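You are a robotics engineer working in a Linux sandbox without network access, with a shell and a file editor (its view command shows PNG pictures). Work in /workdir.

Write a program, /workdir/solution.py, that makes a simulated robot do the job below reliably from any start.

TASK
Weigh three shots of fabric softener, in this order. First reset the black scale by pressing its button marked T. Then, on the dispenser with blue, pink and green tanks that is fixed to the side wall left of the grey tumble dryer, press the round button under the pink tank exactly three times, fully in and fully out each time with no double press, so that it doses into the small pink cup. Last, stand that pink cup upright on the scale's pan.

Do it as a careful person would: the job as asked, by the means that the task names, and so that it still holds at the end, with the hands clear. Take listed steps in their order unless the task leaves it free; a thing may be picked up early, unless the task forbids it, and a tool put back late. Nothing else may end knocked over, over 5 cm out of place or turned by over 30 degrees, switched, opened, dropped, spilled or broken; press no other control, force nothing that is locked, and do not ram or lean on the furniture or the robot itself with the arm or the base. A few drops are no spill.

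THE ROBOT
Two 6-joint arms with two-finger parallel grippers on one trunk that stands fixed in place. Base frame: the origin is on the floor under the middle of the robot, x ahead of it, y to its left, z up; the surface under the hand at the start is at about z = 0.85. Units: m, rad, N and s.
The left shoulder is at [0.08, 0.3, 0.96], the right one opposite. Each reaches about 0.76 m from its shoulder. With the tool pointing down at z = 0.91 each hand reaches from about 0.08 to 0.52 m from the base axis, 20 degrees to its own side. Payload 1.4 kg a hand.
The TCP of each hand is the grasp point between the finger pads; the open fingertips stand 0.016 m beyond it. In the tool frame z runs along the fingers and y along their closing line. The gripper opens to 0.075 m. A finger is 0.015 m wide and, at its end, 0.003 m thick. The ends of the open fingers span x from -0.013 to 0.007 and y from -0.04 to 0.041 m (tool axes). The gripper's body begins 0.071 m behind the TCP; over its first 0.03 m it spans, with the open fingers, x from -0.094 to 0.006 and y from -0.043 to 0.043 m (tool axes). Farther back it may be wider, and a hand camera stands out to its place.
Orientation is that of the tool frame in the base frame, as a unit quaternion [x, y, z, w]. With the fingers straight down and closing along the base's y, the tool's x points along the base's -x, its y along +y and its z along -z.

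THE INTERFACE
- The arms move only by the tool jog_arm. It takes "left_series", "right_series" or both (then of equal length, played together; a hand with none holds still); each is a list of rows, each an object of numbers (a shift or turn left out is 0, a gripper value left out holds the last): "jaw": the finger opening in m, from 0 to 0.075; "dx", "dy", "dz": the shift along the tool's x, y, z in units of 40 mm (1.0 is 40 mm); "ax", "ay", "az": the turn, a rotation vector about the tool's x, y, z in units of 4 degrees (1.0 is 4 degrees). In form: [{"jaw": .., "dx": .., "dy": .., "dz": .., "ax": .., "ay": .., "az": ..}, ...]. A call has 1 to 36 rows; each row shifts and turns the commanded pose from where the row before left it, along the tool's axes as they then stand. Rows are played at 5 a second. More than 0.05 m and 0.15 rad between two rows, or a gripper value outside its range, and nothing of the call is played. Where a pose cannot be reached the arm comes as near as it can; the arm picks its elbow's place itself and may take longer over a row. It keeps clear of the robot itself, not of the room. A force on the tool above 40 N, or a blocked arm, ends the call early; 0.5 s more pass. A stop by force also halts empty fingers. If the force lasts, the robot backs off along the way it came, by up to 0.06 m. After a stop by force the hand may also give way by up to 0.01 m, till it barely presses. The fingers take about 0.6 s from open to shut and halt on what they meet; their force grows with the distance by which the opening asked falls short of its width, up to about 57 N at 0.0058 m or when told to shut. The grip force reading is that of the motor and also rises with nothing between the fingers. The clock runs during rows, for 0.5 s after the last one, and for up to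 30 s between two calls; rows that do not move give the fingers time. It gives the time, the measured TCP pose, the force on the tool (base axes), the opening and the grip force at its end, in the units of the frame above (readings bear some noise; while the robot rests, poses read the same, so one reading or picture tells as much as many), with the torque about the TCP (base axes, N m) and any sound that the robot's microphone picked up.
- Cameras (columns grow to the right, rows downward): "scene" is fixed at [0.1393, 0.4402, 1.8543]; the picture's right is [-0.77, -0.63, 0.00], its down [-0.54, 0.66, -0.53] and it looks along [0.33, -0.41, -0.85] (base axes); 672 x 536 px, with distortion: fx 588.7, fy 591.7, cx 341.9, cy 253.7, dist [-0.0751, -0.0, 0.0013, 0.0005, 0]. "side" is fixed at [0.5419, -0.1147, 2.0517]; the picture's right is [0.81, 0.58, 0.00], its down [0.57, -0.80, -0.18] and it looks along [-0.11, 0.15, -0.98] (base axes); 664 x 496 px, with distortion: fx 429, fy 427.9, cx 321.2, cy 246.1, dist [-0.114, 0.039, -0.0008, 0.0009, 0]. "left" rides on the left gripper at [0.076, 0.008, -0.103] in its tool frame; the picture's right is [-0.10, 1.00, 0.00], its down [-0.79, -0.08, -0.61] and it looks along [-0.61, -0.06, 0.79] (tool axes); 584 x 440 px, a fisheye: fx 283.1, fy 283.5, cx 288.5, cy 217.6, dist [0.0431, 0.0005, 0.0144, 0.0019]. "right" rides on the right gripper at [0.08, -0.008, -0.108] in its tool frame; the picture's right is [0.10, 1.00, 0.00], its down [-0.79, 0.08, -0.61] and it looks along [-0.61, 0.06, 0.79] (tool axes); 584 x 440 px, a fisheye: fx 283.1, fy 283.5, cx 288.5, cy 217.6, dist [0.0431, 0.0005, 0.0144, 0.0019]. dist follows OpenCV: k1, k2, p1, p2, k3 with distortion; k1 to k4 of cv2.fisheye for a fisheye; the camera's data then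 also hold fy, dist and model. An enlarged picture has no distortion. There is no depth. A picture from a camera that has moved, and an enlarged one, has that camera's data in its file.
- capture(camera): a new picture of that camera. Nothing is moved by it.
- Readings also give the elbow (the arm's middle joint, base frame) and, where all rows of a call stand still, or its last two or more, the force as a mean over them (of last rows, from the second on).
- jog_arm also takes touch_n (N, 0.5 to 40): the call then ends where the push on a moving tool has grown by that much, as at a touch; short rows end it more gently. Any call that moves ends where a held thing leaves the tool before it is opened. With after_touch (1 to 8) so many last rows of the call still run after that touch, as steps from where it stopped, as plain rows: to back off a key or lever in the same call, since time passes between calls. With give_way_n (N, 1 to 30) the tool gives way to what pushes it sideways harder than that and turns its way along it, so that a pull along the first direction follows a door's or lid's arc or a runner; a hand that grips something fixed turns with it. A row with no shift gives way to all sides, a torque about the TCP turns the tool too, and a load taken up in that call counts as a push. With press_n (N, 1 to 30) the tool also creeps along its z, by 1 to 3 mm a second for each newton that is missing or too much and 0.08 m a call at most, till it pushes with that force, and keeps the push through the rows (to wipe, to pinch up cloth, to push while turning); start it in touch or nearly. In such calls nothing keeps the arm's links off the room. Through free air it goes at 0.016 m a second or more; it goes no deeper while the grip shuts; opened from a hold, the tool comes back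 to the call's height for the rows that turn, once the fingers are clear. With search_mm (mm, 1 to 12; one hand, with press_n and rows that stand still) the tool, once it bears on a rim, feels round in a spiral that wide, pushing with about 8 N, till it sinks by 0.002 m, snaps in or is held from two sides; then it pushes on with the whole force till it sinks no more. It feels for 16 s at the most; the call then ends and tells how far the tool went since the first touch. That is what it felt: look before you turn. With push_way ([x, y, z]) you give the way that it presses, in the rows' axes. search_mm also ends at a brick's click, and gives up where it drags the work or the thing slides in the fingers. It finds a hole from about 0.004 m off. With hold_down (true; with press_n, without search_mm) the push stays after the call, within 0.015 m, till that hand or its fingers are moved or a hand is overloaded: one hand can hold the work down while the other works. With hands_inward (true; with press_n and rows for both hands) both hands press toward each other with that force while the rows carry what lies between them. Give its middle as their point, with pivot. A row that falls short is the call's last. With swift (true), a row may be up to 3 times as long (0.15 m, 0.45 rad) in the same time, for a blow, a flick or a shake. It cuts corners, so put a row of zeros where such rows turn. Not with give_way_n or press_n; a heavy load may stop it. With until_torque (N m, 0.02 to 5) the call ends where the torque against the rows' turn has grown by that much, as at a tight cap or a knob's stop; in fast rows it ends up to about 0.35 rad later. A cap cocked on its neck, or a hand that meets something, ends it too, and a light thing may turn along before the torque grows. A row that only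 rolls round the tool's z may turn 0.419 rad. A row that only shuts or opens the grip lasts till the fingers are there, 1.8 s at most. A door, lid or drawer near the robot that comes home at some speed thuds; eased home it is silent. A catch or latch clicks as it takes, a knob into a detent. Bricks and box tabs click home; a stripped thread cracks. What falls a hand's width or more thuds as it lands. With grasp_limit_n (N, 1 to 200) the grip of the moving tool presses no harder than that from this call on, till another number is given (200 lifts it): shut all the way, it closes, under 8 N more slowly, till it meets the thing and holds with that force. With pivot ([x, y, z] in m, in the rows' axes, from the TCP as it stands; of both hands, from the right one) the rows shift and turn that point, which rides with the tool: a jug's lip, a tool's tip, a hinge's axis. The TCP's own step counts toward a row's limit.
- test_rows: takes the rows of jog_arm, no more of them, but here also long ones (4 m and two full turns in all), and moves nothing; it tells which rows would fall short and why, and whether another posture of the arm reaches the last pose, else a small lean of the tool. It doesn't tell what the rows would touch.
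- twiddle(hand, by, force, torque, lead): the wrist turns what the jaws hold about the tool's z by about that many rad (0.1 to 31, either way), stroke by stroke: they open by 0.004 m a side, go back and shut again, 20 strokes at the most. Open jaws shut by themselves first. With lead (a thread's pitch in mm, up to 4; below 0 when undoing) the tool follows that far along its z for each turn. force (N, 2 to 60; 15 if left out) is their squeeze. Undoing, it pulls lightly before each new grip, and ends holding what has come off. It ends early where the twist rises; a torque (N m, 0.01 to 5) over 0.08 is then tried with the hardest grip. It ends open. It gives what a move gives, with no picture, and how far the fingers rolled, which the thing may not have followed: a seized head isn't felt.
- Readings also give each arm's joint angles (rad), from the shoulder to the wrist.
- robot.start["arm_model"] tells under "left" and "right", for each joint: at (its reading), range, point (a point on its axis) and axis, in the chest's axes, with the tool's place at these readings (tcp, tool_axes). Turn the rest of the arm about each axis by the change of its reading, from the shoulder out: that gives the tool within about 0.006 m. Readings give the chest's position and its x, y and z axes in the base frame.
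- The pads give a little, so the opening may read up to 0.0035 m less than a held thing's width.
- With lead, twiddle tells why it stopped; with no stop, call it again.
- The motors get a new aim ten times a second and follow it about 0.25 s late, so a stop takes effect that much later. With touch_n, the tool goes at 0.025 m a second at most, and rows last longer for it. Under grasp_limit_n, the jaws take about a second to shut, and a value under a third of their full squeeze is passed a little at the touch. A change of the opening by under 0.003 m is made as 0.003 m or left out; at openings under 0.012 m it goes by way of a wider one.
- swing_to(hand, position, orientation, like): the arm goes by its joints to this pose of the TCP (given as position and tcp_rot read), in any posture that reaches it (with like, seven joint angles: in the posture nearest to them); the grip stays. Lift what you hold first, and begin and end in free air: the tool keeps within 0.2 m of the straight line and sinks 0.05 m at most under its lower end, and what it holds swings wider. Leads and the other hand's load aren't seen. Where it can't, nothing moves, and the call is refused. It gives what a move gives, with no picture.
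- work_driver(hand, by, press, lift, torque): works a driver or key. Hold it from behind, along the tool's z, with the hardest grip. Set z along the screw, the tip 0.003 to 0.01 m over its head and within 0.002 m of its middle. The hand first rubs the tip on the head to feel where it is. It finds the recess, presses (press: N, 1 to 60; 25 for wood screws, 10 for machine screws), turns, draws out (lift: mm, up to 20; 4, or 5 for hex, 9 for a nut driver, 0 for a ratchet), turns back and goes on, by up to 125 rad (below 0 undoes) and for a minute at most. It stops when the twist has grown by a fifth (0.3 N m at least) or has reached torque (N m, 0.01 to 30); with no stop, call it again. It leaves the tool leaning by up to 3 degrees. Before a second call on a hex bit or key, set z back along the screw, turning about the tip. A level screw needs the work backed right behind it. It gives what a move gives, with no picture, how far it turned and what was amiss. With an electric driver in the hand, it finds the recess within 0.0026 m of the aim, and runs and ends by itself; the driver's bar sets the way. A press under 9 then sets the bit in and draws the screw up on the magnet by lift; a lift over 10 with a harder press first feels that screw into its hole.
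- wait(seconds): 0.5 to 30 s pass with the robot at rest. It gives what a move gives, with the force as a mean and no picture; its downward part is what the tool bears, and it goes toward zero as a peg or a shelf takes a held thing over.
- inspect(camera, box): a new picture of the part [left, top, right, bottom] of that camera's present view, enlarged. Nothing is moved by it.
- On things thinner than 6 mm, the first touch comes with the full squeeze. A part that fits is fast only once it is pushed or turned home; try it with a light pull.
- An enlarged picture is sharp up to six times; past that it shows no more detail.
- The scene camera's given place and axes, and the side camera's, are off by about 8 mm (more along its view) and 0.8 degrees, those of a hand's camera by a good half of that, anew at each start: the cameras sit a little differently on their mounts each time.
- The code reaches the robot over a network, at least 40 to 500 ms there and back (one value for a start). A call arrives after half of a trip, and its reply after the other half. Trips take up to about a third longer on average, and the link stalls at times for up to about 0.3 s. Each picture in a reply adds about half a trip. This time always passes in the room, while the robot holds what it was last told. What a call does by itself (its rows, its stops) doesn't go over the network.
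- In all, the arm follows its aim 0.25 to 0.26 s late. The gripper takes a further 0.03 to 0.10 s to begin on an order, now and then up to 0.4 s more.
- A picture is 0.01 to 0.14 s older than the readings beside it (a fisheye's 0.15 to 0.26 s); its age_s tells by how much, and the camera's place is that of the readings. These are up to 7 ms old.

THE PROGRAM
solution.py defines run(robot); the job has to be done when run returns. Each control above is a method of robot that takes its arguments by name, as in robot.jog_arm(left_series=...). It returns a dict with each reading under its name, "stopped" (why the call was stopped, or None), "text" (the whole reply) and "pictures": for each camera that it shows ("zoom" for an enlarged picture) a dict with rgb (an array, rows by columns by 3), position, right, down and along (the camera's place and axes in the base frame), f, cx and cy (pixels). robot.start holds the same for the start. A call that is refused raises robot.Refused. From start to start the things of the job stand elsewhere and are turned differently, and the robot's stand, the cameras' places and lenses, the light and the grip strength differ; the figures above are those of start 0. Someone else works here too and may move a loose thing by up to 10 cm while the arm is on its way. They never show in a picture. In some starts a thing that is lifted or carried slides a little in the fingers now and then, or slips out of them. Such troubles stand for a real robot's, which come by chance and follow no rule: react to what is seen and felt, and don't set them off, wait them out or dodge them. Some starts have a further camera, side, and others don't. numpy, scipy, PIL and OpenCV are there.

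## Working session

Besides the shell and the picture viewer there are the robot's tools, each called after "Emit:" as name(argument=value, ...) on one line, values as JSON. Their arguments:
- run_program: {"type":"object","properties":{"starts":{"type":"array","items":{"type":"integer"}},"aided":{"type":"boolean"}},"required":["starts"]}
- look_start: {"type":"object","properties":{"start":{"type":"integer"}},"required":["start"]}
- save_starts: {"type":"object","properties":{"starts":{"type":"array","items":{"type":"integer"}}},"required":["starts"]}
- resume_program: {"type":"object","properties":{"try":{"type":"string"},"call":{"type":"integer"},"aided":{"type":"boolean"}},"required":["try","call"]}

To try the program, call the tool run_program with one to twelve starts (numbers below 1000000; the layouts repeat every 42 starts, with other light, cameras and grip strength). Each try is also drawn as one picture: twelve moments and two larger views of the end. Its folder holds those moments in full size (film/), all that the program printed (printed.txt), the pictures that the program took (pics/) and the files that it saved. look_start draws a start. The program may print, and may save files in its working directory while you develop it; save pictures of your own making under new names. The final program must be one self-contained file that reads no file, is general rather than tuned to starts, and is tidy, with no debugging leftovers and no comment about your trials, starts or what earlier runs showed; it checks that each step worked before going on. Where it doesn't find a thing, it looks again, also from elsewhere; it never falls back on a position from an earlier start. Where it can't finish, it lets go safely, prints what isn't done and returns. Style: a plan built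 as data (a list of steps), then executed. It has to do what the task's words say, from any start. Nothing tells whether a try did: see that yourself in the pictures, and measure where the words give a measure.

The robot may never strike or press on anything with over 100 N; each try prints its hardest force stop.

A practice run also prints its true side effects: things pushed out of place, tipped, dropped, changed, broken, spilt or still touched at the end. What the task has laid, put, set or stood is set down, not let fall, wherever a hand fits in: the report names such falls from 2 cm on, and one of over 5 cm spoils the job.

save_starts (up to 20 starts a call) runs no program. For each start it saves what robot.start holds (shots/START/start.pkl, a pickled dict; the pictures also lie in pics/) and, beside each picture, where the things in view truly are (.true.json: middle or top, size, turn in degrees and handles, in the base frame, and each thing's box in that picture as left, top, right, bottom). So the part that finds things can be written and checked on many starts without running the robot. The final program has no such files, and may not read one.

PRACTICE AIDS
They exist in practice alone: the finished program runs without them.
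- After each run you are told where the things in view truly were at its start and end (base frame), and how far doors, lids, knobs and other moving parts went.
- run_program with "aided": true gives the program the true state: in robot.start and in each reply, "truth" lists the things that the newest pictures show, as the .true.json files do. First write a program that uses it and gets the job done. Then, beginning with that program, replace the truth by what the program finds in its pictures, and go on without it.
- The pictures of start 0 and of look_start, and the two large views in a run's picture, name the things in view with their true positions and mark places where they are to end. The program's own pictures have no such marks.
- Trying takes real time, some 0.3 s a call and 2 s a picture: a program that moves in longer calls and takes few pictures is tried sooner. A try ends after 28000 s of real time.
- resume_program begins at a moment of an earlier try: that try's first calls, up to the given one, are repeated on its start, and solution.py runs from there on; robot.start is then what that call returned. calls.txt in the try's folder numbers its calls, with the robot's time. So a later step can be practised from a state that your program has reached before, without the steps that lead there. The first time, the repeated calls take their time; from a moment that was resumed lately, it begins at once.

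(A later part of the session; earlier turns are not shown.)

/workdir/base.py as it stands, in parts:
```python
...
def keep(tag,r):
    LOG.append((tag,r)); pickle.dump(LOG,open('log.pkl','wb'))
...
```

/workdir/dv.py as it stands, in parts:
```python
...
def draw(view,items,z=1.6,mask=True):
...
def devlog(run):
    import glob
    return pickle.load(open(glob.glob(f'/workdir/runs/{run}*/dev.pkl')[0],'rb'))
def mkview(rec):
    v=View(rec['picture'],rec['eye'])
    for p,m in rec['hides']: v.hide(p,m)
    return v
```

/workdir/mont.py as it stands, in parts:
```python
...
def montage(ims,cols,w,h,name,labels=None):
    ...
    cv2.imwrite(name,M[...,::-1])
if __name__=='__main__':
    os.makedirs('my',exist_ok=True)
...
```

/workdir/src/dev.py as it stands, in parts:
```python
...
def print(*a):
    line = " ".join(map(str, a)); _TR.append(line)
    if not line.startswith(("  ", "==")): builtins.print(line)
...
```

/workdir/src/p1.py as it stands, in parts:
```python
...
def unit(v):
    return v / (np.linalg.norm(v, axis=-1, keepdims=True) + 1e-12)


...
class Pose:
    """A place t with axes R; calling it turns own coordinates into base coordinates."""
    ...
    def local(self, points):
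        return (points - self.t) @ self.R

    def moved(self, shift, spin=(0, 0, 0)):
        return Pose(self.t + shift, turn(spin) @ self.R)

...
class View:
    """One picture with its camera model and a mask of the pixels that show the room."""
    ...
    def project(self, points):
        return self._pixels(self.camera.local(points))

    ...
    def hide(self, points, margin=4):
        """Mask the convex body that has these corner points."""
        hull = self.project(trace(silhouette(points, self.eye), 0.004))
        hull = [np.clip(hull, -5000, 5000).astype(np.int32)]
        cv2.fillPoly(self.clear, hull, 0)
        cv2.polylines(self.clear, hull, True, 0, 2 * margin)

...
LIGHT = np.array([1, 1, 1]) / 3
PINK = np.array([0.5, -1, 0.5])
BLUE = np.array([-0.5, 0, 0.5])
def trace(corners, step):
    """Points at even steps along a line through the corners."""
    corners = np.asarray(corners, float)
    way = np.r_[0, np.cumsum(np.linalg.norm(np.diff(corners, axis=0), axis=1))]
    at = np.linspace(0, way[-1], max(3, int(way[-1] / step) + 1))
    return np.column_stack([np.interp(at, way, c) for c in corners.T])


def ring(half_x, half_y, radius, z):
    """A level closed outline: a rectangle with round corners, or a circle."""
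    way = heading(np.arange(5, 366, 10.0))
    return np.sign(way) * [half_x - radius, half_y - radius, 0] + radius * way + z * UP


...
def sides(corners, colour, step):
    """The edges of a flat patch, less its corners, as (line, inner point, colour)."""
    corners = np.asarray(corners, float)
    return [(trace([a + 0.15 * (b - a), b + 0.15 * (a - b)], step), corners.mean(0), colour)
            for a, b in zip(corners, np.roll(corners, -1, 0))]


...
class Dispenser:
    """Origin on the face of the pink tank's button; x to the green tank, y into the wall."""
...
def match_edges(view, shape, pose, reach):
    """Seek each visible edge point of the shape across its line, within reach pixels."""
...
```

```bash
cd /workdir && cut -c1-175 runs/008_start31/trace.txt | tail -n 75; cat show.py; cat dv.py
```

```text
      fit v19 the pink cup agree 1.00 like 0.94 t [0.5207 0.2554 0.9873] lean [1.1 0.8] yaw 90.0 moved [ 7. -2.  1.] err [ 12.   0. -13.]
      fit v19 the pink cup agree 1.00 like 0.94 t [0.5207 0.2554 0.9873] lean [1.  0.8] yaw 95.9 moved [-6. -1.  1.] err [ 12.   0. -13.]
  115 t172.4 l n5 p [0.5184 0.2572 1.0193] lag [ 4.6 -1.3  3.5] rot [-0.1 -0.3 -0.2] f [-6.7, 1.2, 0.1] gap 0.0751  
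  116 t173.7 l n2 p [0.5232 0.2548 1.0294] lag [ 2.5 -1.2 -0.7] rot [-0.1  0.2  0.6] f [-4.1, 1.0, -0.1] gap 0.0751  
  117 t175.0 l n2 p [0.5232 0.2542 1.0276] lag [ 0.5 -0.5 -3. ] rot [-0.1  0.1  0.4] f [-0.5, -0.1, 1.1] gap 0.0751  
  118 t176.3 l n2 p [0.5223 0.2549 1.0253] lag [-0.7 -0.5 -3. ] rot [-0.   0.   0.3] f [0.8, -0.1, 1.7] gap 0.0751  
      fit v20 the pink cup agree 0.76 like 0.00 t [0.5212 0.2543 0.9874] lean [0. 0.] yaw 90.0 moved [ 0. -1.  0.] err [ 12.  -1. -13.]
      fit v20 the pink cup agree 0.00 like 0.62 t [0.4517 0.2317 0.9873] lean [0. 0.] yaw 100.0 moved [0. 0. 0.] err [-57. -23. -13.]
      NOT FOUND the pink cup 20
  120 t178.8 l n5 p [0.4645 0.219  1.031 ] lag [-3.5  1.2  0.5] rot [-0.3  0.   0.1] f [3.0, -0.4, 0.0] gap 0.0751  
  121 t180.8 l n5 p [0.4316 0.2028 1.0962] lag [ 0.7 -3.6 -0.3] rot [0.1 0.5 0.2] f [-1.0, 2.8, -1.8] gap 0.0751  
  122 t182.7 l n5 p [0.3846 0.1702 1.1656] lag [ 2.1 -3.5  1.8] rot [-0.5 -0.4 -0.1] f [-1.0, 4.7, -3.8] gap 0.0751  
      fit v21 the pink cup agree 0.99 like 0.97 t [0.5094 0.2612 0.9877] lean [1.1 0.5] yaw 90.0 moved [-12.   6.   0.] err [  0.   6. -12.]
      fit v21 the pink cup agree 0.99 like 0.97 t [0.5096 0.2613 0.9876] lean [1.1 0.4] yaw 97.4 moved [-6. -3.  0.] err [  1.   6. -12.]
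  124 t185.4 l n6 p [0.4324 0.198  1.0966] lag [-1.5  1.6  1.2] rot [ 0.3 -0.2 -0.4] f [1.5, -4.6, 2.2] gap 0.0751  
      fit v22 the pink cup agree 0.88 like 0.97 t [0.5127 0.26   0.9873] lean [0.6 1.4] yaw 90.0 moved [ 3. -1. -0.] err [  4.   5. -13.]
      fit v22 the pink cup agree 0.89 like 0.97 t [0.5129 0.2601 0.9872] lean [0.7 1.4] yaw 84.1 moved [-5. -2. -0.] err [  4.   5. -13.]
  126 t187.9 l n5 p [0.4605 0.2215 1.0373] lag [-0.9  2.3 -4.1] rot [-0.5  0.1  0.7] f [0.5, -1.9, 2.5] gap 0.0751  
  127 t189.3 l n2 p [0.4602 0.2219 1.0321] lag [-0.1  2.7 -4.1] rot [-0.4  0.   0.5] f [-0.4, -2.0, 1.8] gap 0.0751  
      fit v23 the pink cup agree 0.98 like 0.94 t [0.5203 0.2555 0.987 ] lean [1.  0.8] yaw 90.0 moved [ 7. -4. -0.] err [ 11.   0. -13.]
      fit v23 the pink cup agree 1.00 like 0.94 t [0.5205 0.2555 0.9871] lean [1.  0.7] yaw 94.3 moved [-5. -0. -0.] err [ 11.   0. -13.]
  129 t191.8 l n5 p [0.5176 0.2577 1.0176] lag [ 3.1 -0.1  3.3] rot [ 0.2 -0.3 -0.2] f [-4.3, 0.4, -0.1] gap 0.0751  
  130 t193.1 l n2 p [0.5219 0.255  1.0269] lag [ 2.  -0.1  1.5] rot [0.2 0.1 0.3] f [-2.6, 1.0, -1.0] gap 0.0751  
  131 t194.4 l n2 p [0.5219 0.2549 1.0269] lag [ 1.  -0.  -0.3] rot [0.2 0.1 0.3] f [-1.3, 0.3, 0.5] gap 0.0751  
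  132 t195.7 l n2 p [0.5219 0.2547 1.0269] lag [-0.1  0.3 -2.1] rot [0.2 0.1 0.3] f [0.1, 0.1, 1.0] gap 0.0751  
      fit v24 the pink cup agree 0.85 like 0.00 t [0.5207 0.2539 0.9871] lean [0.1 0.1] yaw 90.0 moved [-0. -1. -0.] err [ 12.  -1. -13.]
      fit v24 the pink cup agree 0.00 like 0.64 t [0.4501 0.2325 0.9871] lean [0. 0.] yaw 79.9 moved [0. 0. 0.] err [-59. -22. -13.]
      NOT FOUND the pink cup 24
  134 t198.2 l n5 p [0.4641 0.2212 1.0324] lag [-3.1  1.1 -0.4] rot [-0.2  0.   0.1] f [2.9, -0.5, -0.8] gap 0.0751  
  135 t200.1 l n5 p [0.428  0.2077 1.0987] lag [ 0.8 -4.7 -2.7] rot [ 0.5  0.2 -0.1] f [-1.1, 3.4, -2.3] gap 0.0751  
  136 t202.1 l n5 p [0.3827 0.172  1.1677] lag [ 0.5 -1.4 -0.2] rot [-0.2 -0.7 -0.1] f [0.4, 4.8, -3.1] gap 0.0751  
      fit v25 the pink cup agree 0.99 like 0.97 t [0.5095 0.2616 0.9877] lean [1.2 0.4] yaw 90.0 moved [-11.   7.   1.] err [  0.   7. -12.]
      fit v25 the pink cup agree 1.00 like 0.97 t [0.5096 0.2616 0.9876] lean [1.2 0.3] yaw 65.6 moved [-7. -4.  1.] err [  1.   7. -12.]
  138 t204.8 l n6 p [0.429  0.2001 1.0947] lag [0.3 1.8 1.2] rot [ 0.4 -0.1 -0.4] f [2.2, -5.2, 3.0] gap 0.0751  
      fit v26 the pink cup agree 0.89 like 0.97 t [0.5124 0.2595 0.9875] lean [0.6 1.4] yaw 90.0 moved [ 3. -2. -0.] err [  3.   4. -13.]
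      fit v26 the pink cup agree 0.89 like 0.97 t [0.5126 0.2596 0.9875] lean [0.6 1.4] yaw 80.2 moved [-4. -2. -0.] err [  4.   5. -13.]
  140 t207.3 l n5 p [0.4596 0.2183 1.0356] lag [ 1.3  5.2 -2.2] rot [-0.9 -0.1  0.5] f [0.2, -1.3, 2.0] gap 0.0751  
  141 t208.6 l n2 p [0.46   0.224  1.0325] lag [ 1.9  3.  -2.4] rot [-0.2  0.1  0.5] f [0.4, -1.6, 2.1] gap 0.0751  
  142 t209.9 l n2 p [0.46   0.224  1.0324] lag [ 2.6  0.7 -2.6] rot [-0.3  0.1  0.4] f [-1.5, 0.3, 1.5] gap 0.0751  
  143 t211.3 l n2 p [0.4604 0.2237 1.0293] lag [ 2.8 -1.3  0.4] rot [-0.1 -0.2 -0. ] f [-4.8, 3.5, -0.7] gap 0.0751  
      fit v27 the pink cup agree 1.00 like 0.94 t [0.5203 0.2548 0.9867] lean [0.9 0.9] yaw 90.0 moved [ 7. -4. -1.] err [ 11.  -0. -13.]
      fit v27 the pink cup agree 1.00 like 0.94 t [0.5206 0.2548 0.9868] lean [0.8 0.7] yaw 96.5 moved [-10.  -3.  -1.] err [ 12.  -0. -13.]
  145 t213.9 l n5 p [0.5189 0.254  1.0225] lag [ 4.8 -0.9  2.7] rot [ 0.1 -0.4 -0.2] f [-3.8, 0.7, 0.7] gap 0.0751  
  146 t215.2 l n2 p [0.5222 0.2537 1.0262] lag [ 3.5 -0.2  1.3] rot [ 0.1 -0.3  0.1] f [-3.4, -0.1, -0.3] gap 0.0751  
  147 t216.5 l n2 p [0.5223 0.2538 1.0263] lag [ 2.1  0.4 -0.2] rot [-0.1 -0.1  0.2] f [-1.6, -0.2, 0.3] gap 0.0751  
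  148 t217.9 l n2 p [0.5225 0.2541 1.0265] lag [ 0.5  0.7 -1.9] rot [ 0.1 -0.1  0.3] f [0.8, -1.1, 0.4] gap 0.0751  
      fit v28 the pink cup agree 0.74 like 0.00 t [0.5209 0.2546 0.9872] lean [0.1 0.1] yaw 90.0 moved [0. 0. 0.] err [ 12.  -0. -13.]
      fit v28 the pink cup agree 0.00 like 0.65 t [0.4518 0.2304 0.9868] lean [0. 0.] yaw 75.5 moved [0. 0. 0.] err [-57. -25. -13.]
      NOT FOUND the pink cup 28
  150 t220.4 l n5 p [0.4621 0.2229 1.0327] lag [-1.5 -1.2 -0.5] rot [-0.4 -0.1  0.1] f [2.9, -0.3, 0.0] gap 0.0751  
  151 t222.4 l n5 p [0.4288 0.208  1.0966] lag [-0.  -4.7 -0.5] rot [ 0.3  0.4 -0.3] f [-2.8, 4.4, -1.8] gap 0.0751  
  152 t224.3 l n5 p [0.3839 0.1728 1.1673] lag [-0.7 -2.   0.3] rot [-0.2 -0.6  0. ] f [0.1, 3.1, -3.3] gap 0.0751  
      fit v29 the pink cup agree 1.00 like 0.97 t [0.5095 0.2614 0.9877] lean [1.2 0.5] yaw 90.0 moved [-11.   7.   1.] err [  0.   6. -12.]
      fit v29 the pink cup agree 0.99 like 0.97 t [0.5093 0.2612 0.9877] lean [1.2 0.5] yaw 88.1 moved [-3. -1.  1.] err [  0.   6. -12.]
  154 t227.1 l n6 p [0.4299 0.2006 1.0963] lag [-1.9  0.5  0.1] rot [ 0.1  0.1 -0.1] f [1.4, -4.1, 2.4] gap 0.0751  
      fit v30 the pink cup agree 0.90 like 0.97 t [0.513  0.26   0.9869] lean [0.6 1.4] yaw 90.0 moved [ 3. -1. -1.] err [  4.   5. -13.]
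      fit v30 the pink cup agree 0.89 like 0.97 t [0.5131 0.26   0.9869] lean [0.6 1.4] yaw 104.9 moved [-8. -4. -1.] err [  4.   5. -13.]
  156 t229.8 l n5 p [0.4597 0.22   1.0352] lag [-0.5  2.7 -3.4] rot [-0.9 -0.2  0.7] f [1.0, -1.7, 2.6] gap 0.0751  
  157 t231.0 l n2 p [0.4601 0.2231 1.032 ] lag [ 0.5  1.7 -3.7] rot [-0.5 -0.2  0.5] f [-1.9, -0.1, 1.6] gap 0.0751  
      fit v31 the pink cup agree 1.00 like 0.93 t [0.52  0.255 0.987] lean [1.1 0.8] yaw 90.0 moved [ 6. -5.  0.] err [ 11.   0. -13.]
      fit v31 the pink cup agree 1.00 like 0.94 t [0.5203 0.2551 0.9872] lean [1.1 0.7] yaw 88.3 moved [-7. -1.  0.] err [ 11.   0. -13.]
  159 t233.5 l n5 p [0.5198 0.2574 1.0202] lag [ 1.3 -1.2  1.3] rot [-0.1 -0.4 -0.1] f [-4.5, 0.9, 0.0] gap 0.0751  
  160 t234.9 l n2 p [0.5223 0.2548 1.0266] lag [-0.3 -1.5 -0.1] rot [-0.4 -0.1  0.4] f [-1.6, 0.9, -1.4] gap 0.0751  
  161 t236.2 l n2 p [0.5223 0.2543 1.0265] lag [-2.  -1.2 -1.5] rot [-0.4 -0.1  0.4] f [-0.2, 0.6, -0.1] gap 0.0751  
  162 t237.4 l n2 p [0.5218 0.254  1.0254] lag [-3.1 -0.7 -1.7] rot [-0.3 -0.2  0.3] f [2.1, -0.2, 0.6] gap 0.0751  
      fit v32 the pink cup agree 0.74 like 0.00 t [0.5207 0.2531 0.9875] lean [0.  0.1] yaw 90.0 moved [ 0. -1.  0.] err [ 12.  -2. -13.]
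      fit v32 the pink cup agree 0.00 like 0.66 t [0.4498 0.2294 0.9872] lean [0. 0.] yaw 66.3 moved [0. 0. 0.] err [-59. -26. -13.]
      NOT FOUND the pink cup 32
  164 t240.0 l n5 p [0.4643 0.2221 1.0318] lag [-3.2  0.  -0.1] rot [-0.4 -0.3  0.1] f [4.0, 0.0, -2.0] gap 0.0751  
  165 t241.9 l n5 p [0.4265 0.2067 1.0963] lag [ 2.2 -3.6 -0.2] rot [ 0.3  0.4 -0.1] f [0.4, 1.0, -0.3] gap 0.0751  
  166 t243.8 l n5 p [0.3806 0.1759 1.1666] lag [ 2.5 -5.3  1. ] rot [-0.2 -0.6 -0.1] f [0.3, 4.5, -3.6] gap 0.0751  
      fit v33 the pink cup agree 0.97 like 0.97 t [0.5091 0.261  0.9876] lean [1.  0.6] yaw 90.0 moved [-12.   6.   0.] err [  0.   6. -12.]
      fit v33 the pink cup agree 0.96 like 0.97 t [0.5091 0.261  0.9876] lean [1.1 0.6] yaw 86.9 moved [-7. -3.  0.] err [  0.   6. -12.]
!! trouble: the pink cup does not show where it is expected
Stopped: the pink cup does not show where it is expected. Not done: stand the cup on the dryer; stand the cup on the pan; check the cup; take the hands clear
from dv import *
L=devlog(sys.argv[1]);idx=[int(a) for a in sys.argv[2:]] or range(len(L['views']))
ims=[];lab=[]
for i in idx:
    rec=L['views'][i];v=mkview(rec);items=[]
    by={}
    for f in L['fits']:
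        if f[0]==i and (f[1] not in by or f[6]+f[7]>by[f[1]][6]+by[f[1]][7]): by[f[1]]=f
    for n,f in by.items(): items.append((SH.get(n) or Fingers(0.075),Pose(*f[5]),(0,255,0)))
    im=draw(v,items)
    for e in L.get('edges',[]):
        if e[0]==i and e[2]:
            for u in (v.project(Pose(*e[1])(Pose(*e[2])(grid(np.arange(-.1,.3,.01),0,0))))+.5)*1.6-.5: cv2.circle(im,(int(u[0]),int(u[1])),2,(255,0,0),-1)
    ims.append(im);lab.append(f"{i} {rec['step'][:16]} "+' '.join(f'{f[6]:.2f}/{f[7]:.2f}' for f in by.values()))
if len(ims)<=4: montage(ims,2,934,704,'my/s0.png',lab)
else:
    for k in range(0,len(ims),16): montage(ims[k:k+16],4,490,370,f'my/s{k//16}.png',lab[k:k+16])
print(len(ims))
import sys,pickle,time,numpy as np,cv2
exec(open('/workdir/src/p1.py').read())
from mont import montage,load,truth
np.set_printoptions(precision=4,suppress=True,linewidth=170)
def draw(view,items,z=1.6,mask=True):
    im=np.clip(view.rgb,0,255).astype(np.uint8)
    if mask: im[view.clear==0]=(im[view.clear==0]*0.6+np.array([0,0,60])).astype(np.uint8)
    im=cv2.resize(im,None,fx=z,fy=z,interpolation=cv2.INTER_CUBIC)
    for shape,pose,col in items:
        if pose is None: continue
        for line,_,_ in shape.edges(pose.local(view.eye)):
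            for u in (view.project(pose(line))+.5)*z-.5:
                if np.all(np.abs(u)<4000): cv2.circle(im,(int(u[0]*16),int(u[1]*16)),16,col,-1,cv2.LINE_AA,4)
    return im
def logpics(run):
    out=[];last=None
    for i,(tag,r) in enumerate(pickle.load(open(f'/workdir/runs/{run}/log.pkl','rb'))):
        if 'left_position' in r: last=r
        for n,p in r['pictures'].items(): out.append((i,tag,n,p,last,r.get('truth')))
    return out
def tool(r,h): return Pose(r[h+'_position'],Rotation.from_quat(r[h+'_tcp_rot']).as_matrix())
FREE=[.05,.05,.05,.05,.05,.3]
SH={'the scale':SCALE,'the dispenser':DISPENSER,'the pink cup':CUP}
def devlog(run):
    import glob
    return pickle.load(open(glob.glob(f'/workdir/runs/{run}*/dev.pkl')[0],'rb'))
def mkview(rec):
    v=View(rec['picture'],rec['eye'])
    for p,m in rec['hides']: v.hide(p,m)
    return v
```

```bash
cd /workdir && cut -c1-175 runs/008_start31/trace.txt | grep -n -A28 "== stand the cup on the dryer" | cut -c1-170; python3 show.py 008_start31 16 18 19 20
```

```text
132:== stand the cup on the dryer
133-  109 t163.9 l n1 p [0.4673 0.1983 1.1674] lag [-2.5 -0.5 -1.4] rot [-0.2 -0.1  0.2] f [2.6, -1.1, 0.8] gap 0.0751  
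134-  110 t165.8 l n5 p [0.4293 0.2006 1.0965] lag [ 0.5 -1.9 -2. ] rot [-0.   0.5  0.3] f [-0.2, 1.4, -0.6] gap 0.0751  
135-      fit v18 the pink cup agree 0.89 like 0.97 t [0.513  0.2581 0.9867] lean [0.7 1.3] yaw 90.0 moved [-0.  1. -1.] err [  4.   3. -13.]
136-      fit v18 the pink cup agree 0.88 like 0.97 t [0.5133 0.2583 0.9866] lean [0.8 1.2] yaw 99.1 moved [-7. -3. -1.] err [  4.   3. -13.]
137-  112 t168.5 l n5 p [0.4606 0.2164 1.0329] lag [ 1.   1.9 -3.4] rot [-0.8 -0.   0.7] f [-0.4, -2.0, 2.5] gap 0.0751  
138-  113 t169.8 l n2 p [0.4602 0.2211 1.0305] lag [ 1.8  1.  -2.5] rot [-0.4  0.   0.3] f [0.1, -1.1, 1.4] gap 0.0751  
139-      fit v19 the pink cup agree 1.00 like 0.94 t [0.5207 0.2554 0.9873] lean [1.1 0.8] yaw 90.0 moved [ 7. -2.  1.] err [ 12.   0. -13.]
140-      fit v19 the pink cup agree 1.00 like 0.94 t [0.5207 0.2554 0.9873] lean [1.  0.8] yaw 95.9 moved [-6. -1.  1.] err [ 12.   0. -13.]
141-  115 t172.4 l n5 p [0.5184 0.2572 1.0193] lag [ 4.6 -1.3  3.5] rot [-0.1 -0.3 -0.2] f [-6.7, 1.2, 0.1] gap 0.0751  
142-  116 t173.7 l n2 p [0.5232 0.2548 1.0294] lag [ 2.5 -1.2 -0.7] rot [-0.1  0.2  0.6] f [-4.1, 1.0, -0.1] gap 0.0751  
143-  117 t175.0 l n2 p [0.5232 0.2542 1.0276] lag [ 0.5 -0.5 -3. ] rot [-0.1  0.1  0.4] f [-0.5, -0.1, 1.1] gap 0.0751  
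144-  118 t176.3 l n2 p [0.5223 0.2549 1.0253] lag [-0.7 -0.5 -3. ] rot [-0.   0.   0.3] f [0.8, -0.1, 1.7] gap 0.0751  
145-      fit v20 the pink cup agree 0.76 like 0.00 t [0.5212 0.2543 0.9874] lean [0. 0.] yaw 90.0 moved [ 0. -1.  0.] err [ 12.  -1. -13.]
146-      fit v20 the pink cup agree 0.00 like 0.62 t [0.4517 0.2317 0.9873] lean [0. 0.] yaw 100.0 moved [0. 0. 0.] err [-57. -23. -13.]
147-      NOT FOUND the pink cup 20
148-  120 t178.8 l n5 p [0.4645 0.219  1.031 ] lag [-3.5  1.2  0.5] rot [-0.3  0.   0.1] f [3.0, -0.4, 0.0] gap 0.0751  
149-  121 t180.8 l n5 p [0.4316 0.2028 1.0962] lag [ 0.7 -3.6 -0.3] rot [0.1 0.5 0.2] f [-1.0, 2.8, -1.8] gap 0.0751  
150-  122 t182.7 l n5 p [0.3846 0.1702 1.1656] lag [ 2.1 -3.5  1.8] rot [-0.5 -0.4 -0.1] f [-1.0, 4.7, -3.8] gap 0.0751  
151-      fit v21 the pink cup agree 0.99 like 0.97 t [0.5094 0.2612 0.9877] lean [1.1 0.5] yaw 90.0 moved [-12.   6.   0.] err [  0.   6. -12.]
152-      fit v21 the pink cup agree 0.99 like 0.97 t [0.5096 0.2613 0.9876] lean [1.1 0.4] yaw 97.4 moved [-6. -3.  0.] err [  1.   6. -12.]
153-  124 t185.4 l n6 p [0.4324 0.198  1.0966] lag [-1.5  1.6  1.2] rot [ 0.3 -0.2 -0.4] f [1.5, -4.6, 2.2] gap 0.0751  
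154-      fit v22 the pink cup agree 0.88 like 0.97 t [0.5127 0.26   0.9873] lean [0.6 1.4] yaw 90.0 moved [ 3. -1. -0.] err [  4.   5. -13.]
155-      fit v22 the pink cup agree 0.89 like 0.97 t [0.5129 0.2601 0.9872] lean [0.7 1.4] yaw 84.1 moved [-5. -2. -0.] err [  4.   5. -13.]
156-  126 t187.9 l n5 p [0.4605 0.2215 1.0373] lag [-0.9  2.3 -4.1] rot [-0.5  0.1  0.7] f [0.5, -1.9, 2.5] gap 0.0751  
157-  127 t189.3 l n2 p [0.4602 0.2219 1.0321] lag [-0.1  2.7 -4.1] rot [-0.4  0.   0.5] f [-0.4, -2.0, 1.8] gap 0.0751  
158-      fit v23 the pink cup agree 0.98 like 0.94 t [0.5203 0.2555 0.987 ] lean [1.  0.8] yaw 90.0 moved [ 7. -4. -0.] err [ 11.   0. -13.]
159-      fit v23 the pink cup agree 1.00 like 0.94 t [0.5205 0.2555 0.9871] lean [1.  0.7] yaw 94.3 moved [-5. -0. -0.] err [ 11.   0. -13.]
160-  129 t191.8 l n5 p [0.5176 0.2577 1.0176] lag [ 3.1 -0.1  3.3] rot [ 0.2 -0.3 -0.2] f [-4.3, 0.4, -0.1] gap 0.0751  
4
```

View /workdir/my/s0.png

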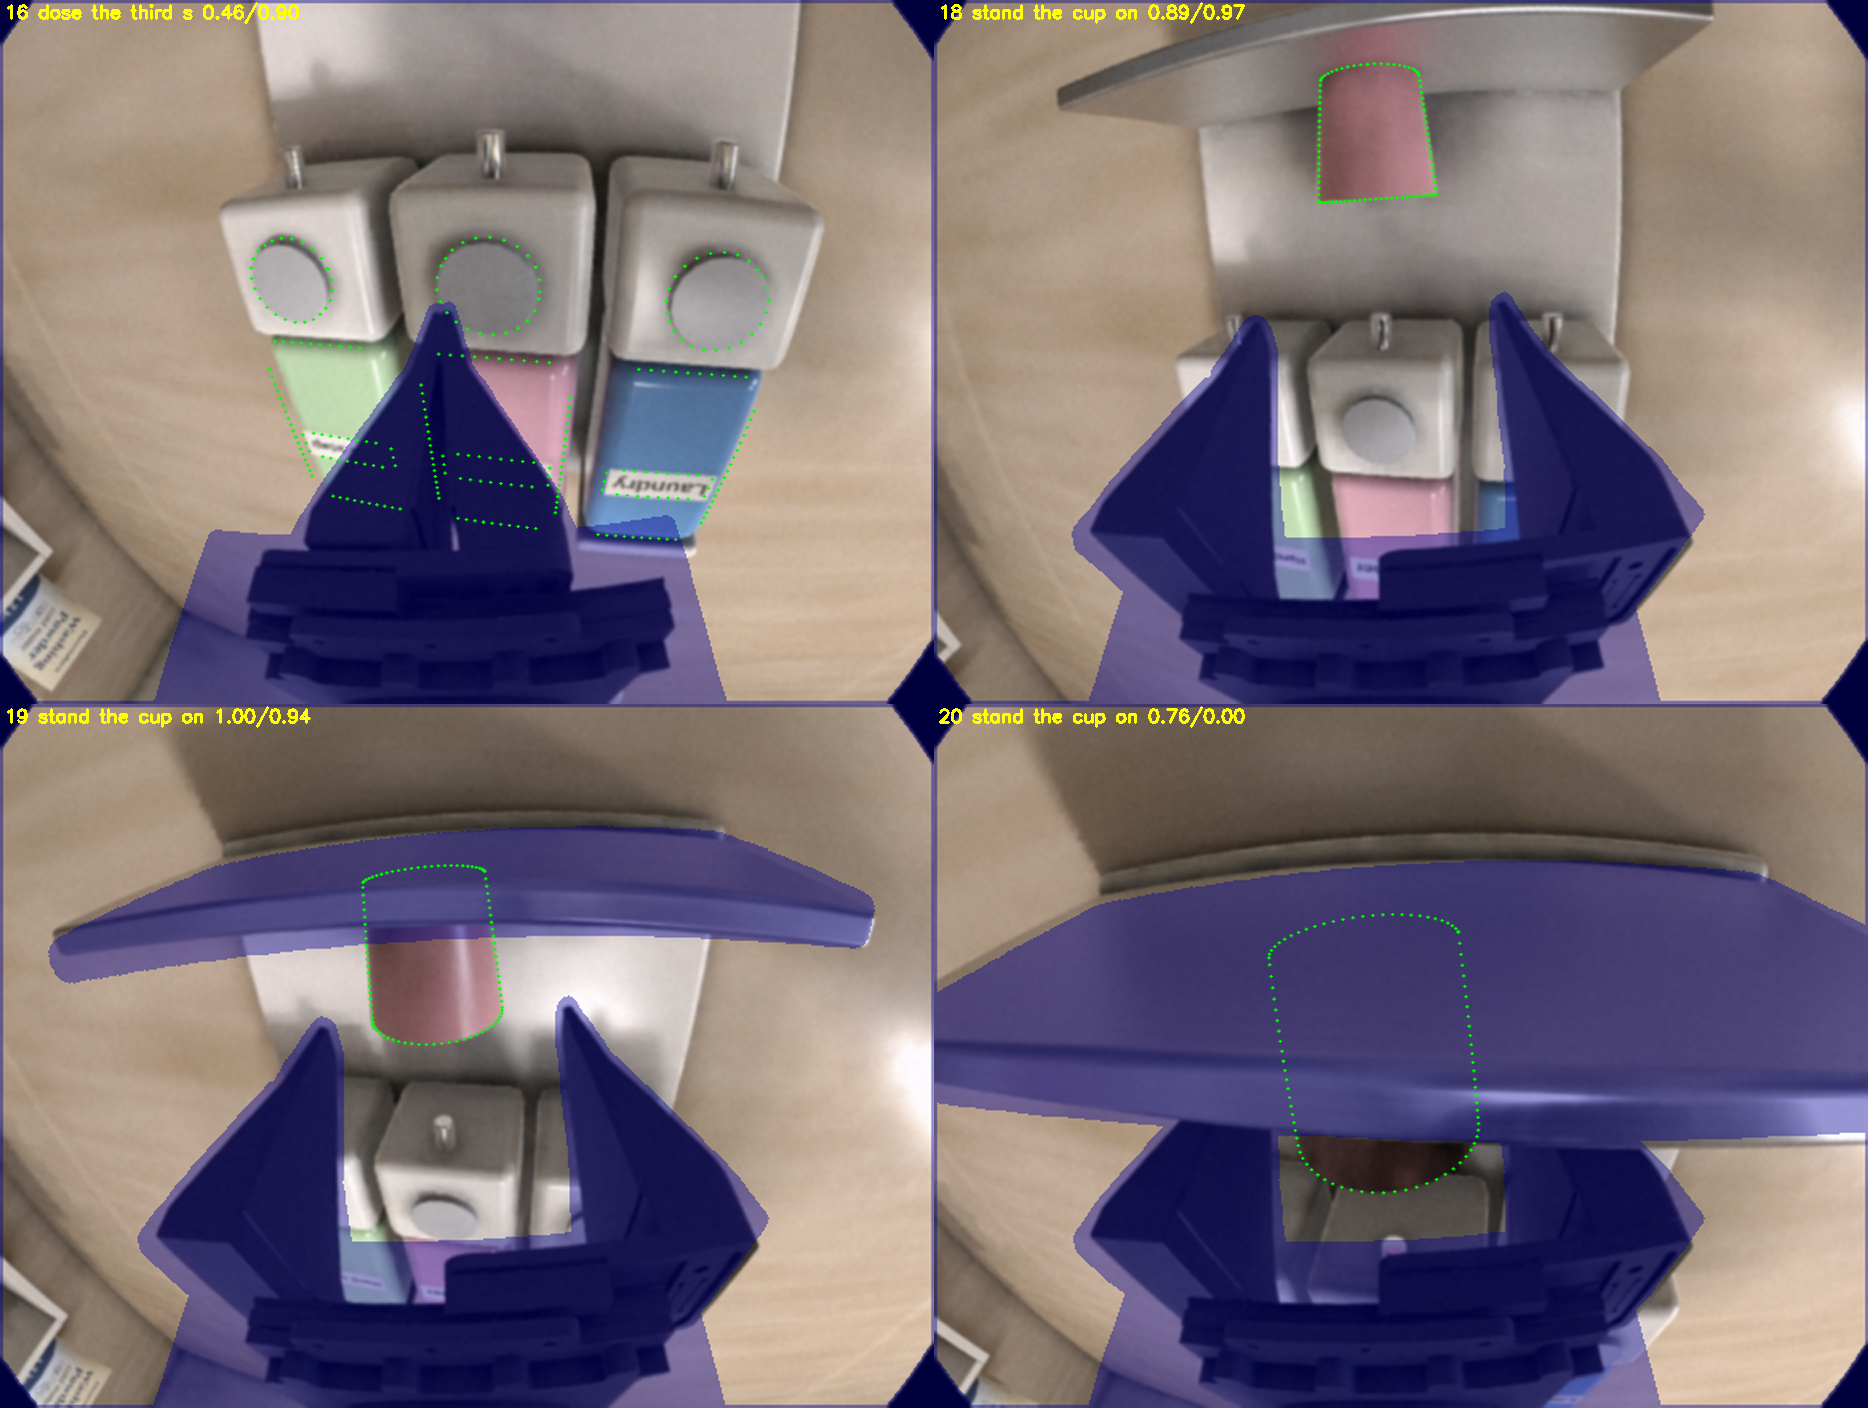

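```bash
cd /workdir && cut -c1-175 runs/008_start31/trace.txt | sed -n 1,131p | grep -v "^  [0-9]" | cut -c1-150; python3 - <<'E'
from dv import *
L=devlog('008_start31')
last=None
for i,(n,st,kw,r) in enumerate(L['calls']):
    for t in r.get('truth') or []:
        if t['name']=='softener cup' and t['centre']!=last:
            print(i,st,t['centre']); last=t['centre']
E
```

```text
== find the scale
      calib right True 1.0 [0.4 0.8 6.1]
      fit v1 the scale agree 0.81 like 0.98 t [ 0.578  -0.3189  0.8355] lean [-3.1  2. ] yaw -45.9 moved [ 7.  3. -1.] err [  5.  -1. -32.]
== reset the scale
      fit v2 the scale agree 0.76 like 0.99 t [ 0.5745 -0.3162  0.8536] lean [-2.2  1.9] yaw -44.7 moved [-12. -11.  11.] err [  1.   2. -14.]
      fit v2 the scale agree 0.76 like 0.99 t [ 0.5744 -0.3162  0.8537] lean [-2.2  1.9] yaw -44.7 moved [4. 2. 1.] err [  1.   2. -14.]
      fit v3 the scale agree 0.70 like 0.94 t [ 0.5796 -0.3155  0.8551] lean [-1.7  1.4] yaw -44.9 moved [ 1. -4. -1.] err [  7.   2. -13.]
      fit v3 the scale agree 0.70 like 0.94 t [ 0.5797 -0.3155  0.855 ] lean [-1.7  1.3] yaw -44.9 moved [-14.  -5.  13.] err [  7.   2. -13.]
== find the dispenser
      calib left True 0.9716981132075472 [3.7 7.  5.1]
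      fit v5 the dispenser agree 0.76 like 0.88 t [0.4899 0.2268 1.1431] lean [-2.   5.1] yaw 44.9 moved [ 2. -7.  6.] err [  5.  -4. -29.]
== face the dispenser
      fit v6 the dispenser agree 0.67 like 0.87 t [0.4952 0.2349 1.1578] lean [0.3 2.4] yaw 45.0 moved [ 3.  7. -1.] err [ 10.   4. -14.]
      fit v6 the dispenser agree 0.67 like 0.87 t [0.4953 0.2349 1.1578] lean [0.3 2.4] yaw 45.0 moved [-5.  2. -3.] err [ 10.   4. -14.]
== dose the first shot
      fit v7 the pink cup agree 0.89 like 0.97 t [0.5046 0.2523 0.9879] lean [0.6 0.9] yaw 90.0 moved [-9.  3. -1.] err [  4.   6. -12.]
      fit v7 the pink cup agree 0.89 like 0.97 t [0.5046 0.2523 0.9879] lean [0.6 0.9] yaw 90.4 moved [-6. -3. -1.] err [  4.   6. -12.]
      fit v8 the dispenser agree 0.51 like 0.90 t [0.4996 0.2335 1.1605] lean [0.7 3.1] yaw 43.6 moved [ 1. -1. -1.] err [ 15.   3. -12.]
      fit v8 the dispenser agree 0.53 like 0.90 t [0.5053 0.2419 1.1646] lean [3.  0.9] yaw 43.4 moved [-10.  -5. -10.] err [20. 11. -7.]
== dose the second shot
      fit v9 the pink cup agree 0.88 like 0.97 t [0.5042 0.2494 0.9874] lean [0.6 1.3] yaw 90.0 moved [-1. -3. -0.] err [  3.   3. -13.]
      fit v9 the pink cup agree 0.88 like 0.97 t [0.5042 0.2495 0.9874] lean [0.6 1.3] yaw 59.6 moved [-4. -1. -0.] err [  3.   3. -13.]
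      fit v10 the pink cup agree 0.86 like 0.97 t [0.5041 0.2494 0.9875] lean [0.8 1.1] yaw 90.0 moved [-1.  0.  0.] err [  3.   3. -12.]
      fit v10 the pink cup agree 0.87 like 0.97 t [0.5044 0.2495 0.9874] lean [0.9 1. ] yaw 75.6 moved [-4. -2.  0.] err [  3.   4. -13.]
      fit v11 the pink cup agree 1.00 like 0.94 t [0.5122 0.247  0.9878] lean [0.9 0.7] yaw 90.0 moved [ 7. -2.  0.] err [ 11.   1. -12.]
      fit v11 the pink cup agree 1.00 like 0.94 t [0.5122 0.2469 0.9878] lean [1.  0.6] yaw 82.4 moved [-11.  -4.   0.] err [ 11.   1. -12.]
      fit v12 the pink cup agree 0.80 like 0.64 t [0.5117 0.2475 0.9875] lean [0.6 0.5] yaw 90.0 moved [-1.  1. -0.] err [ 11.   1. -12.]
      fit v12 the pink cup agree 0.00 like 0.90 t [0.4869 0.241  0.9878] lean [0. 0.] yaw 76.2 moved [0. 0. 0.] err [-14.  -5. -12.]
      fit v13 the pink cup agree 0.90 like 0.97 t [0.513  0.2593 0.9875] lean [0.5 1.2] yaw 90.0 moved [-12.   3.  -3.] err [  4.   4. -13.]
      fit v13 the pink cup agree 0.89 like 0.97 t [0.5129 0.2591 0.9875] lean [0.4 1.2] yaw 85.9 moved [-4. -2. -3.] err [  4.   4. -12.]
      fit v14 the dispenser agree 0.49 like 0.90 t [0.5017 0.2334 1.1608] lean [0.6 2.2] yaw 43.9 moved [-4. -9. -2.] err [ 17.   2. -11.]
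      fit v14 the dispenser agree 0.45 like 0.90 t [0.5032 0.2328 1.1602] lean [0.6 1.5] yaw 44.3 moved [-3. -0. -0.] err [ 18.   2. -12.]
== dose the third shot
      fit v15 the pink cup agree 0.89 like 0.97 t [0.5126 0.2572 0.9874] lean [0.6 1.4] yaw 90.0 moved [-1. -2. -0.] err [  4.   2. -13.]
      fit v15 the pink cup agree 0.88 like 0.97 t [0.5126 0.2573 0.9874] lean [0.7 1.3] yaw 78.4 moved [-5. -2. -0.] err [  4.   2. -13.]
      fit v16 the dispenser agree 0.46 like 0.90 t [0.4995 0.2338 1.1608] lean [0.6 3.1] yaw 43.5 moved [-2.  0. -1.] err [ 14.   3. -11.]
      fit v16 the dispenser agree 0.46 like 0.90 t [0.5019 0.2376 1.1631] lean [1.4 2.3] yaw 43.5 moved [-13. -11. -14.] err [17.  7. -9.]
== choose a spot on the dryer
      fit v17 the scale agree 0.76 like 0.99 t [ 0.5708 -0.3179  0.8448] lean [-2.8  1.8] yaw -45.3 moved [-10.  -4. -12.] err [ -2.   0. -23.]
      fit v17 the scale agree 0.76 like 0.98 t [ 0.5708 -0.3179  0.8448] lean [-2.8  1.8] yaw -45.3 moved [ 7.  2. -4.] err [ -2.   0. -23.]
      edge (array([-0.0027, -0.154 , -0.018 ]), np.float64(-1.0))
0 find the scale [0.501, 0.246, 1.03]
60 dose the second shot [0.502, 0.245, 1.03]
61 dose the second shot [0.502, 0.245, 1.031]
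62 dose the second shot [0.504, 0.244, 1.044]
63 dose the second shot [0.507, 0.254, 1.046]
64 dose the second shot [0.508, 0.255, 1.045]
65 dose the second shot [0.507, 0.255, 1.044]
66 dose the second shot [0.507, 0.256, 1.043]
67 dose the second shot [0.507, 0.256, 1.042]
68 dose the second shot [0.507, 0.256, 1.038]
69 dose the second shot [0.508, 0.255, 1.034]
70 dose the second shot [0.508, 0.255, 1.03]
71 dose the second shot [0.509, 0.255, 1.03]
72 dose the second shot [0.509, 0.255, 1.031]
75 dose the second shot [0.509, 0.255, 1.03]
```

```bash
cd /workdir && cut -c1-200 runs/008_start15/trace.txt | sed -n 1,40p; ls runs/008_start15
```

```text
== find the scale
  1 t2.0 r n7 p [ 0.2522 -0.3008  0.9235] lag [-2.1  0.6  1.3] rot [ 0.  -0.2 -0. ] f [5.4, 0.3, 1.0] gap 0.0749  
  2 t4.5 r n9 p [ 0.3599 -0.3003  1.097 ] lag [0.2 0.2 3. ] rot [ 0.3 -1.2  0. ] f [-0.4, -1.1, -2.6] gap 0.0749  
      calib right True 0.9716981132075472 [-1.2 -3.9 -1.5]
  4 t10.1 r n1 p [ 0.361  -0.3005  1.1012] lag [-0.9  0.4 -1.2] rot [ 0.  -0.4  0.1] f [-0.3, 0.7, 0.6] gap 0.0  
  5 t11.2 r n2 p [ 0.361  -0.3007  1.1012] lag [-0.9  0.6 -1.2] rot [ 0.  -0.4  0.1] f [-0.2, -0.3, -0.6] gap 0.0  
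      fit v1 the scale agree 0.75 like 0.72 t [ 0.6896 -0.1168  0.8858] lean [-5.  -2.1] yaw -42.5 moved [ 37.  25. -14.] err [11. 24. 18.]
== reset the scale
  7 t15.6 r n16 p [ 0.5497 -0.0964  1.0118] lag [-0.8  2.4 -3.4] rot [-0.4  0.6 -0.3] f [-6.8, -3.3, -2.9] gap 0.0  
      fit v2 the scale agree 0.44 like 0.25 t [ 0.6714 -0.1101  0.8928] lean [-4.6 -1.7] yaw -41.7 moved [-10. -12.   2.] err [-8. 31. 25.]
      fit v2 the scale agree 0.76 like 0.96 t [ 0.6951 -0.1185  0.8811] lean [-1.2 -4.1] yaw -41.1 moved [ 19.  10. -12.] err [16. 22. 13.]
  9 t18.1 r n7 p [ 0.5806 -0.0985  0.9159] lag [ 0.9 -1.6 -4.1] rot [0.2 0.6 0.1] f [-7.7, -2.9, -0.8] gap 0.0  
  10 t19.1 r n2 p [ 0.5825 -0.1013  0.9149] lag [ 0.7 -2.8 -3.9] rot [-0.1  0.6 -0. ] f [-3.4, 0.2, -1.2] gap 0.0  
      fit v3 the scale agree 0.39 like 0.18 t [ 0.6716 -0.1136  0.8842] lean [-3.2 -2.4] yaw -41.8 moved [-14.   2.  14.] err [-7. 27. 16.]
      fit v3 the scale agree 0.67 like 0.92 t [ 0.6926 -0.1231  0.8784] lean [-0.8 -3.9] yaw -41.5 moved [11.  7.  2.] err [14. 18. 10.]
  12 t20.4 r n1 p [ 0.585  -0.1059  0.9139] lag [ 0.3 -1.9 -6.9] rot [-0.2  0.7 -0.1] f [1.6, 1.0, 2.3] gap 0.0  
  13 t21.2 r n1 p [ 0.5855 -0.1084  0.9065] lag [ 0.6 -0.8 -3.5] rot [-0.3  0.3 -0.1] f [3.3, 1.9, 2.4] gap 0.0  
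  14 t22.1 r n1 p [ 0.5859 -0.1081  0.9026] lag [ 0.8 -1.2 -3.6] rot [-0.3  0.3 -0.1] f [3.9, 2.0, 1.3] gap 0.0  
  15 t22.9 r n1 p [ 0.5855 -0.1081  0.896 ] lag [ 1.7 -1.4 -1. ] rot [-0.2 -0.  -0.1] f [0.5, 0.4, 1.3] gap 0.0  
  16 t23.7 r n1 p [ 0.5859 -0.108   0.8952] lag [ 1.3 -1.5 -4.2] rot [-0.2  0.2 -0.1] f [6.6, 3.0, 3.7] gap 0.0 [('powder s', 0.0006)] ['heard: click']
  17 t25.0 r n3 p [ 0.5857 -0.1083  0.8936] lag [ 1.5 -1.2 -9.6] rot [-0.2  0.4 -0. ] f [5.1, 3.2, 4.9] gap 0.0 [('powder s', 0.0014)] 
  18 t26.6 r n5 p [ 0.5841 -0.1058  0.9258] lag [-0.9  1.7 -4.8] rot [-0.2  0.8  0.1] f [-7.3, -2.0, -2.0] gap 0.0  
  19 t28.1 r n4 p [ 0.559  -0.1173  0.9812] lag [-0.4 -1.6  9. ] rot [ 0.1 -0.8  0.2] f [4.8, 1.2, 0.0] gap 0.0  
== find the dispenser
  20 t30.1 l n7 p [0.2522 0.2975 0.9258] lag [-2.1  1.8 -0.4] rot [0.  0.1 0. ] f [2.2, -0.4, 1.4] gap 0.0749  
  21 t33.4 l n13 p [0.3044 0.2492 1.1753] lag [ 0.2 -1.3  4.7] rot [ 0.  -1.1  0.1] f [0.5, 3.1, -2.7] gap 0.0749  
      calib left True 0.9905660377358491 [ 3.1 -1.5  0.8]
  23 t39.5 l n1 p [0.3047 0.2475 1.1789] lag [-0.1  0.4  1.1] rot [-0.2 -0.2 -0.1] f [0.2, -0.1, -2.1] gap 0.0  
  24 t40.5 l n2 p [0.3045 0.2479 1.1792] lag [0.1 0.  0.8] rot [-0.2 -0.1 -0.1] f [0.2, -0.5, 0.8] gap 0.0  
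      fit v5 the dispenser agree 0.87 like 0.87 t [0.5833 0.4328 1.1515] lean [-1.7  2.4] yaw 50.7 moved [ -2. -12.   3.] err [ -8.  25. -20.]
== face the dispenser
  26 t44.5 l n13 p [0.5043 0.3354 1.2502] lag [ 0.3  2.8 -1.8] rot [-0.8  0.  -0.1] f [1.9, -1.2, 2.7] gap 0.0  
      fit v6 the dispenser agree 0.72 like 0.85 t [0.587  0.4148 1.1731] lean [ 0.5 -0.4] yaw 48.5 moved [  3. -19.   4.] err [-4.  7.  1.]
      fit v6 the dispenser agree 0.72 like 0.85 t [0.587  0.4147 1.1731] lean [ 0.5 -0.4] yaw 48.5 moved [-2.  3. -4.] err [-4.  7.  1.]
== dose the first shot
  28 t47.4 l n9 p [0.5268 0.3666 1.1068] lag [-1.6  1.4 -0.2] rot [ 0.1 -0.  -0. ] f [2.9, -1.3, 1.9] gap 0.0  
      fit v7 the pink cup agree 0.91 like 0.97 t [0.6015 0.4262 1.0007] lean [ 0.  -0.8] yaw 90.0 moved [ 1. -4.  1.] err [-6.  3.  1.]
      fit v7 the pink cup agree 0.92 like 0.97 t [0.6016 0.4263 1.0006] lean [ 0.2 -0.9] yaw 101.9 moved [-3. -3.  1.] err [-5.  3.  1.]
  30 t49.6 l n6 p [0.5552 0.3838 1.1765] lag [1.9 2.2 1.6] rot [-0.6 -0.5 -0. ] f [-6.3, 0.7, -4.4] gap 0.0  
      fit v8 the dispenser agree 0.55 like 0.88 t [0.5896 0.4056 1.1676] lean [-1.2  0.5] yaw 48.7 moved [ 3. -8. -4.] err [-1. -2. -4.]
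calls.txt
dev.pkl
film
film.png
pics
printed.txt
solution.py
trace.txt
```

```bash
cd /workdir && cat > bundle.py <<'E'
from dv import *
import glob
def views_with(name, runs):
    out=[]
    for run in runs:
        L=devlog(run); best={}
        for f in L['fits']:
            if f[1]==name and (f[0] not in best or f[6]+f[7]>best[f[0]][6]+best[f[0]][7]): best[f[0]]=f
        for i,f in best.items():
            if f[6]>0.4 and L['views'][i]['cam'] in('left','right'): out.append((run,i,L['views'][i],Pose(*f[5])))
    return out
def polydist(px,line):
    a,b=line[:-1],line[1:]; d=b-a; n=(d*d).sum(1)+1e-12
    t=np.clip(((px[:,None]-a)*d).sum(2)/n,0,1); c=a+t[...,None]*d; r=px[:,None]-c
    k=(r*r).sum(2).argmin(1); r=r[np.arange(len(px)),k]; dd=d[k]/np.sqrt(n[k])[:,None]
    return r[:,0]*dd[:,1]-r[:,1]*dd[:,0]
class One:
    def __init__(s,e): s.e=e
    def edges(s,eye): return [s.e]
def bundle(make,P,free,data,reaches=(6,4,3,2)):
    """make(P)->shape with edges(eye) of constant count; data: list of [view,pose]"""
    for reach in reaches:
        sh=make(P); obs=[]
        for v,p in data:
            o=[]
            for e in sh.edges(p.local(v.eye)):
                pts,found,nor,st=match_edges(v,One(e),p,reach); o.append((found[st>8],np.clip(st[st>8]/20,0,1)))
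            obs.append(o)
        def res(P,v,p,o,eye):
            return np.concatenate([polydist(f,v.project(p(e[0])))*w for e,(f,w) in zip(make(P).edges(eye),o) if len(f)]+[np.zeros(0)])
        for it in range(2):
            n=len(free); A=np.eye(n)/0.01**2; g=np.zeros(n); keep=[]; tot=[]
            for (v,p),o in zip(data,obs):
                eye=p.local(v.eye); r=res(P,v,p,o,eye); w=1/(1+(3*r/reach)**2); tot.append(r)
                Jp=np.column_stack([(res({**P,k:P[k]+2e-4},v,p,o,eye)-r)/2e-4 for k in free]); Jp[np.abs(Jp)>2e4]=0
                Jx=np.column_stack([(res(P,v,p.moved(e[:3],e[3:]),o,eye)-r)/1e-5 for e in 1e-5*np.eye(6)]); Jx[np.abs(Jx)>2e4]=0
                Hxx=Jx.T*w@Jx+np.diag([1e3]*3+[1e2]*3); Hxp=Jx.T*w@Jp; gx=Jx.T*w@r; Hi=np.linalg.inv(Hxx)
                A+=Jp.T*w@Jp-Hxp.T@Hi@Hxp; g+=Jp.T*w@r-Hxp.T@Hi@gx; keep.append((Hi,Hxp,gx))
            dp=-np.linalg.solve(A,g)
            for d,(Hi,Hxp,gx) in zip(data,keep):
                dx=-Hi@(gx+Hxp@dp); d[1]=d[1].moved(dx[:3],dx[3:])
            P={**P,**{k:P[k]+d for k,d in zip(free,dp)}}
        tot=np.concatenate(tot); print(reach,len(tot),'med',np.median(np.abs(tot)).round(3),{k:round(P[k]*1000,1) for k in free},flush=True)
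    return P
E
cat > b1.py <<'E'
from bundle import *
runs=['007_start2','008_start3','008_start15','008_start31','008_start21']
D=views_with('the dispenser',runs); print(len(D))
# add cup lookouts
data=[[mkview(r),p] for _,_,r,p in D]
for run in runs:
    L=devlog(run); first=[p for r,i,_,p in D if r==run][1]
    k=[i for i,r in enumerate(L['views']) if r['step'].startswith(('dose the first','stand the cup on the dryer'))]
    a=k[0]; b=[i for i in k if L['views'][i]['step'].startswith('stand')][0]
    for i in (a,b):
        v=View(L['views'][i]['picture'],L['views'][i]['eye'])
        for p,m in L['views'][i]['hides'][:5]: v.hide(p,m)
        data.append([v,first])
pickle.dump([(p.t,p.R) for _,p in data],open('my/poses.pkl','wb'))
class M:
    def __init__(s,P): s.P=P
    def edges(s,eye):
        P=s.P; out=[]; both=[LIGHT,-LIGHT]
        for x,(pink,blue) in Dispenser.TANKS.items():
            hue=1.5*unit(pink*PINK+2*blue*BLUE)
            label=[[x+a,P['ty'],z] for a,z in ((-P['lw'],P['l0']),(P['lw'],P['l0']),(P['lw'],P['l1']),(-P['lw'],P['l1']))]
            out+=sides(label,-hue,0.005)
            out.append((trace([[x-.024,P['hy1'],P['h1']],[x+.024,P['hy1'],P['h1']]],.005),np.array([x,.008,.08]),hue))
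            out.append((trace([[x-.024,P['ty1'],P['t1']],[x+.024,P['ty1'],P['t1']]],.005),np.array([x,.008,.08]),hue))
            for sg in (-1,1):
                out.append((trace([[x+sg*P['tw'],P['tys'],.05],[x+sg*P['tw'],P['tys'],.145]],.006),np.array([x,.012,.1]),hue*(sg*(eye[0]-x)<.034)))
            b=ring(P['br'],P['br'],P['br'],0)[:,[0,2,1]]+[x,0,0]
            out.append((b,b.mean(0),both))
        w,y0,y1,z0,z1=P['w'],P['y0'],P['y1'],P['z0'],P['z1']
        low=eye[2]<z1
        out.append((trace([[-w+.01,y0,z0],[w-.01,y0,z0]],.008),np.array([0,y0,0]),both))
        for sg in (-1,1):
            out.append((trace([[sg*w,y0+.01,z1],[sg*w,y1-.01,z1]],.008),np.array([0,.02,z1]),both))
            out.append((trace([[sg*P['pw'],y1,-.16],[sg*P['pw'],y1,-.06]],.008),np.array([0,y1,-.1]),both))
        out.append((trace([[-.1,y1,z1],[.1,y1,z1]],.008),np.array([0,y1,0]),both))
        return out
P=dict(ty=.008,lw=.028,l0=.099,l1=.119,hy1=.01,h1=.036,ty1=.008,t1=.159,tw=.034,tys=.013,br=.019,w=.133,y0=-.0365,y1=.082,z0=-.18,z1=-.172,pw=.128)
if __name__=='__main__':
    idx=[0,1,2,len(D),len(D)+3,len(D)+6]
    montage([draw(data[i][0],[(M(P),data[i][1],(0,255,0))],mask=False) for i in idx],3,660,497,'my/s0.png',[str(i) for i in idx])
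E
python3 b1.py
```

```text
25
```

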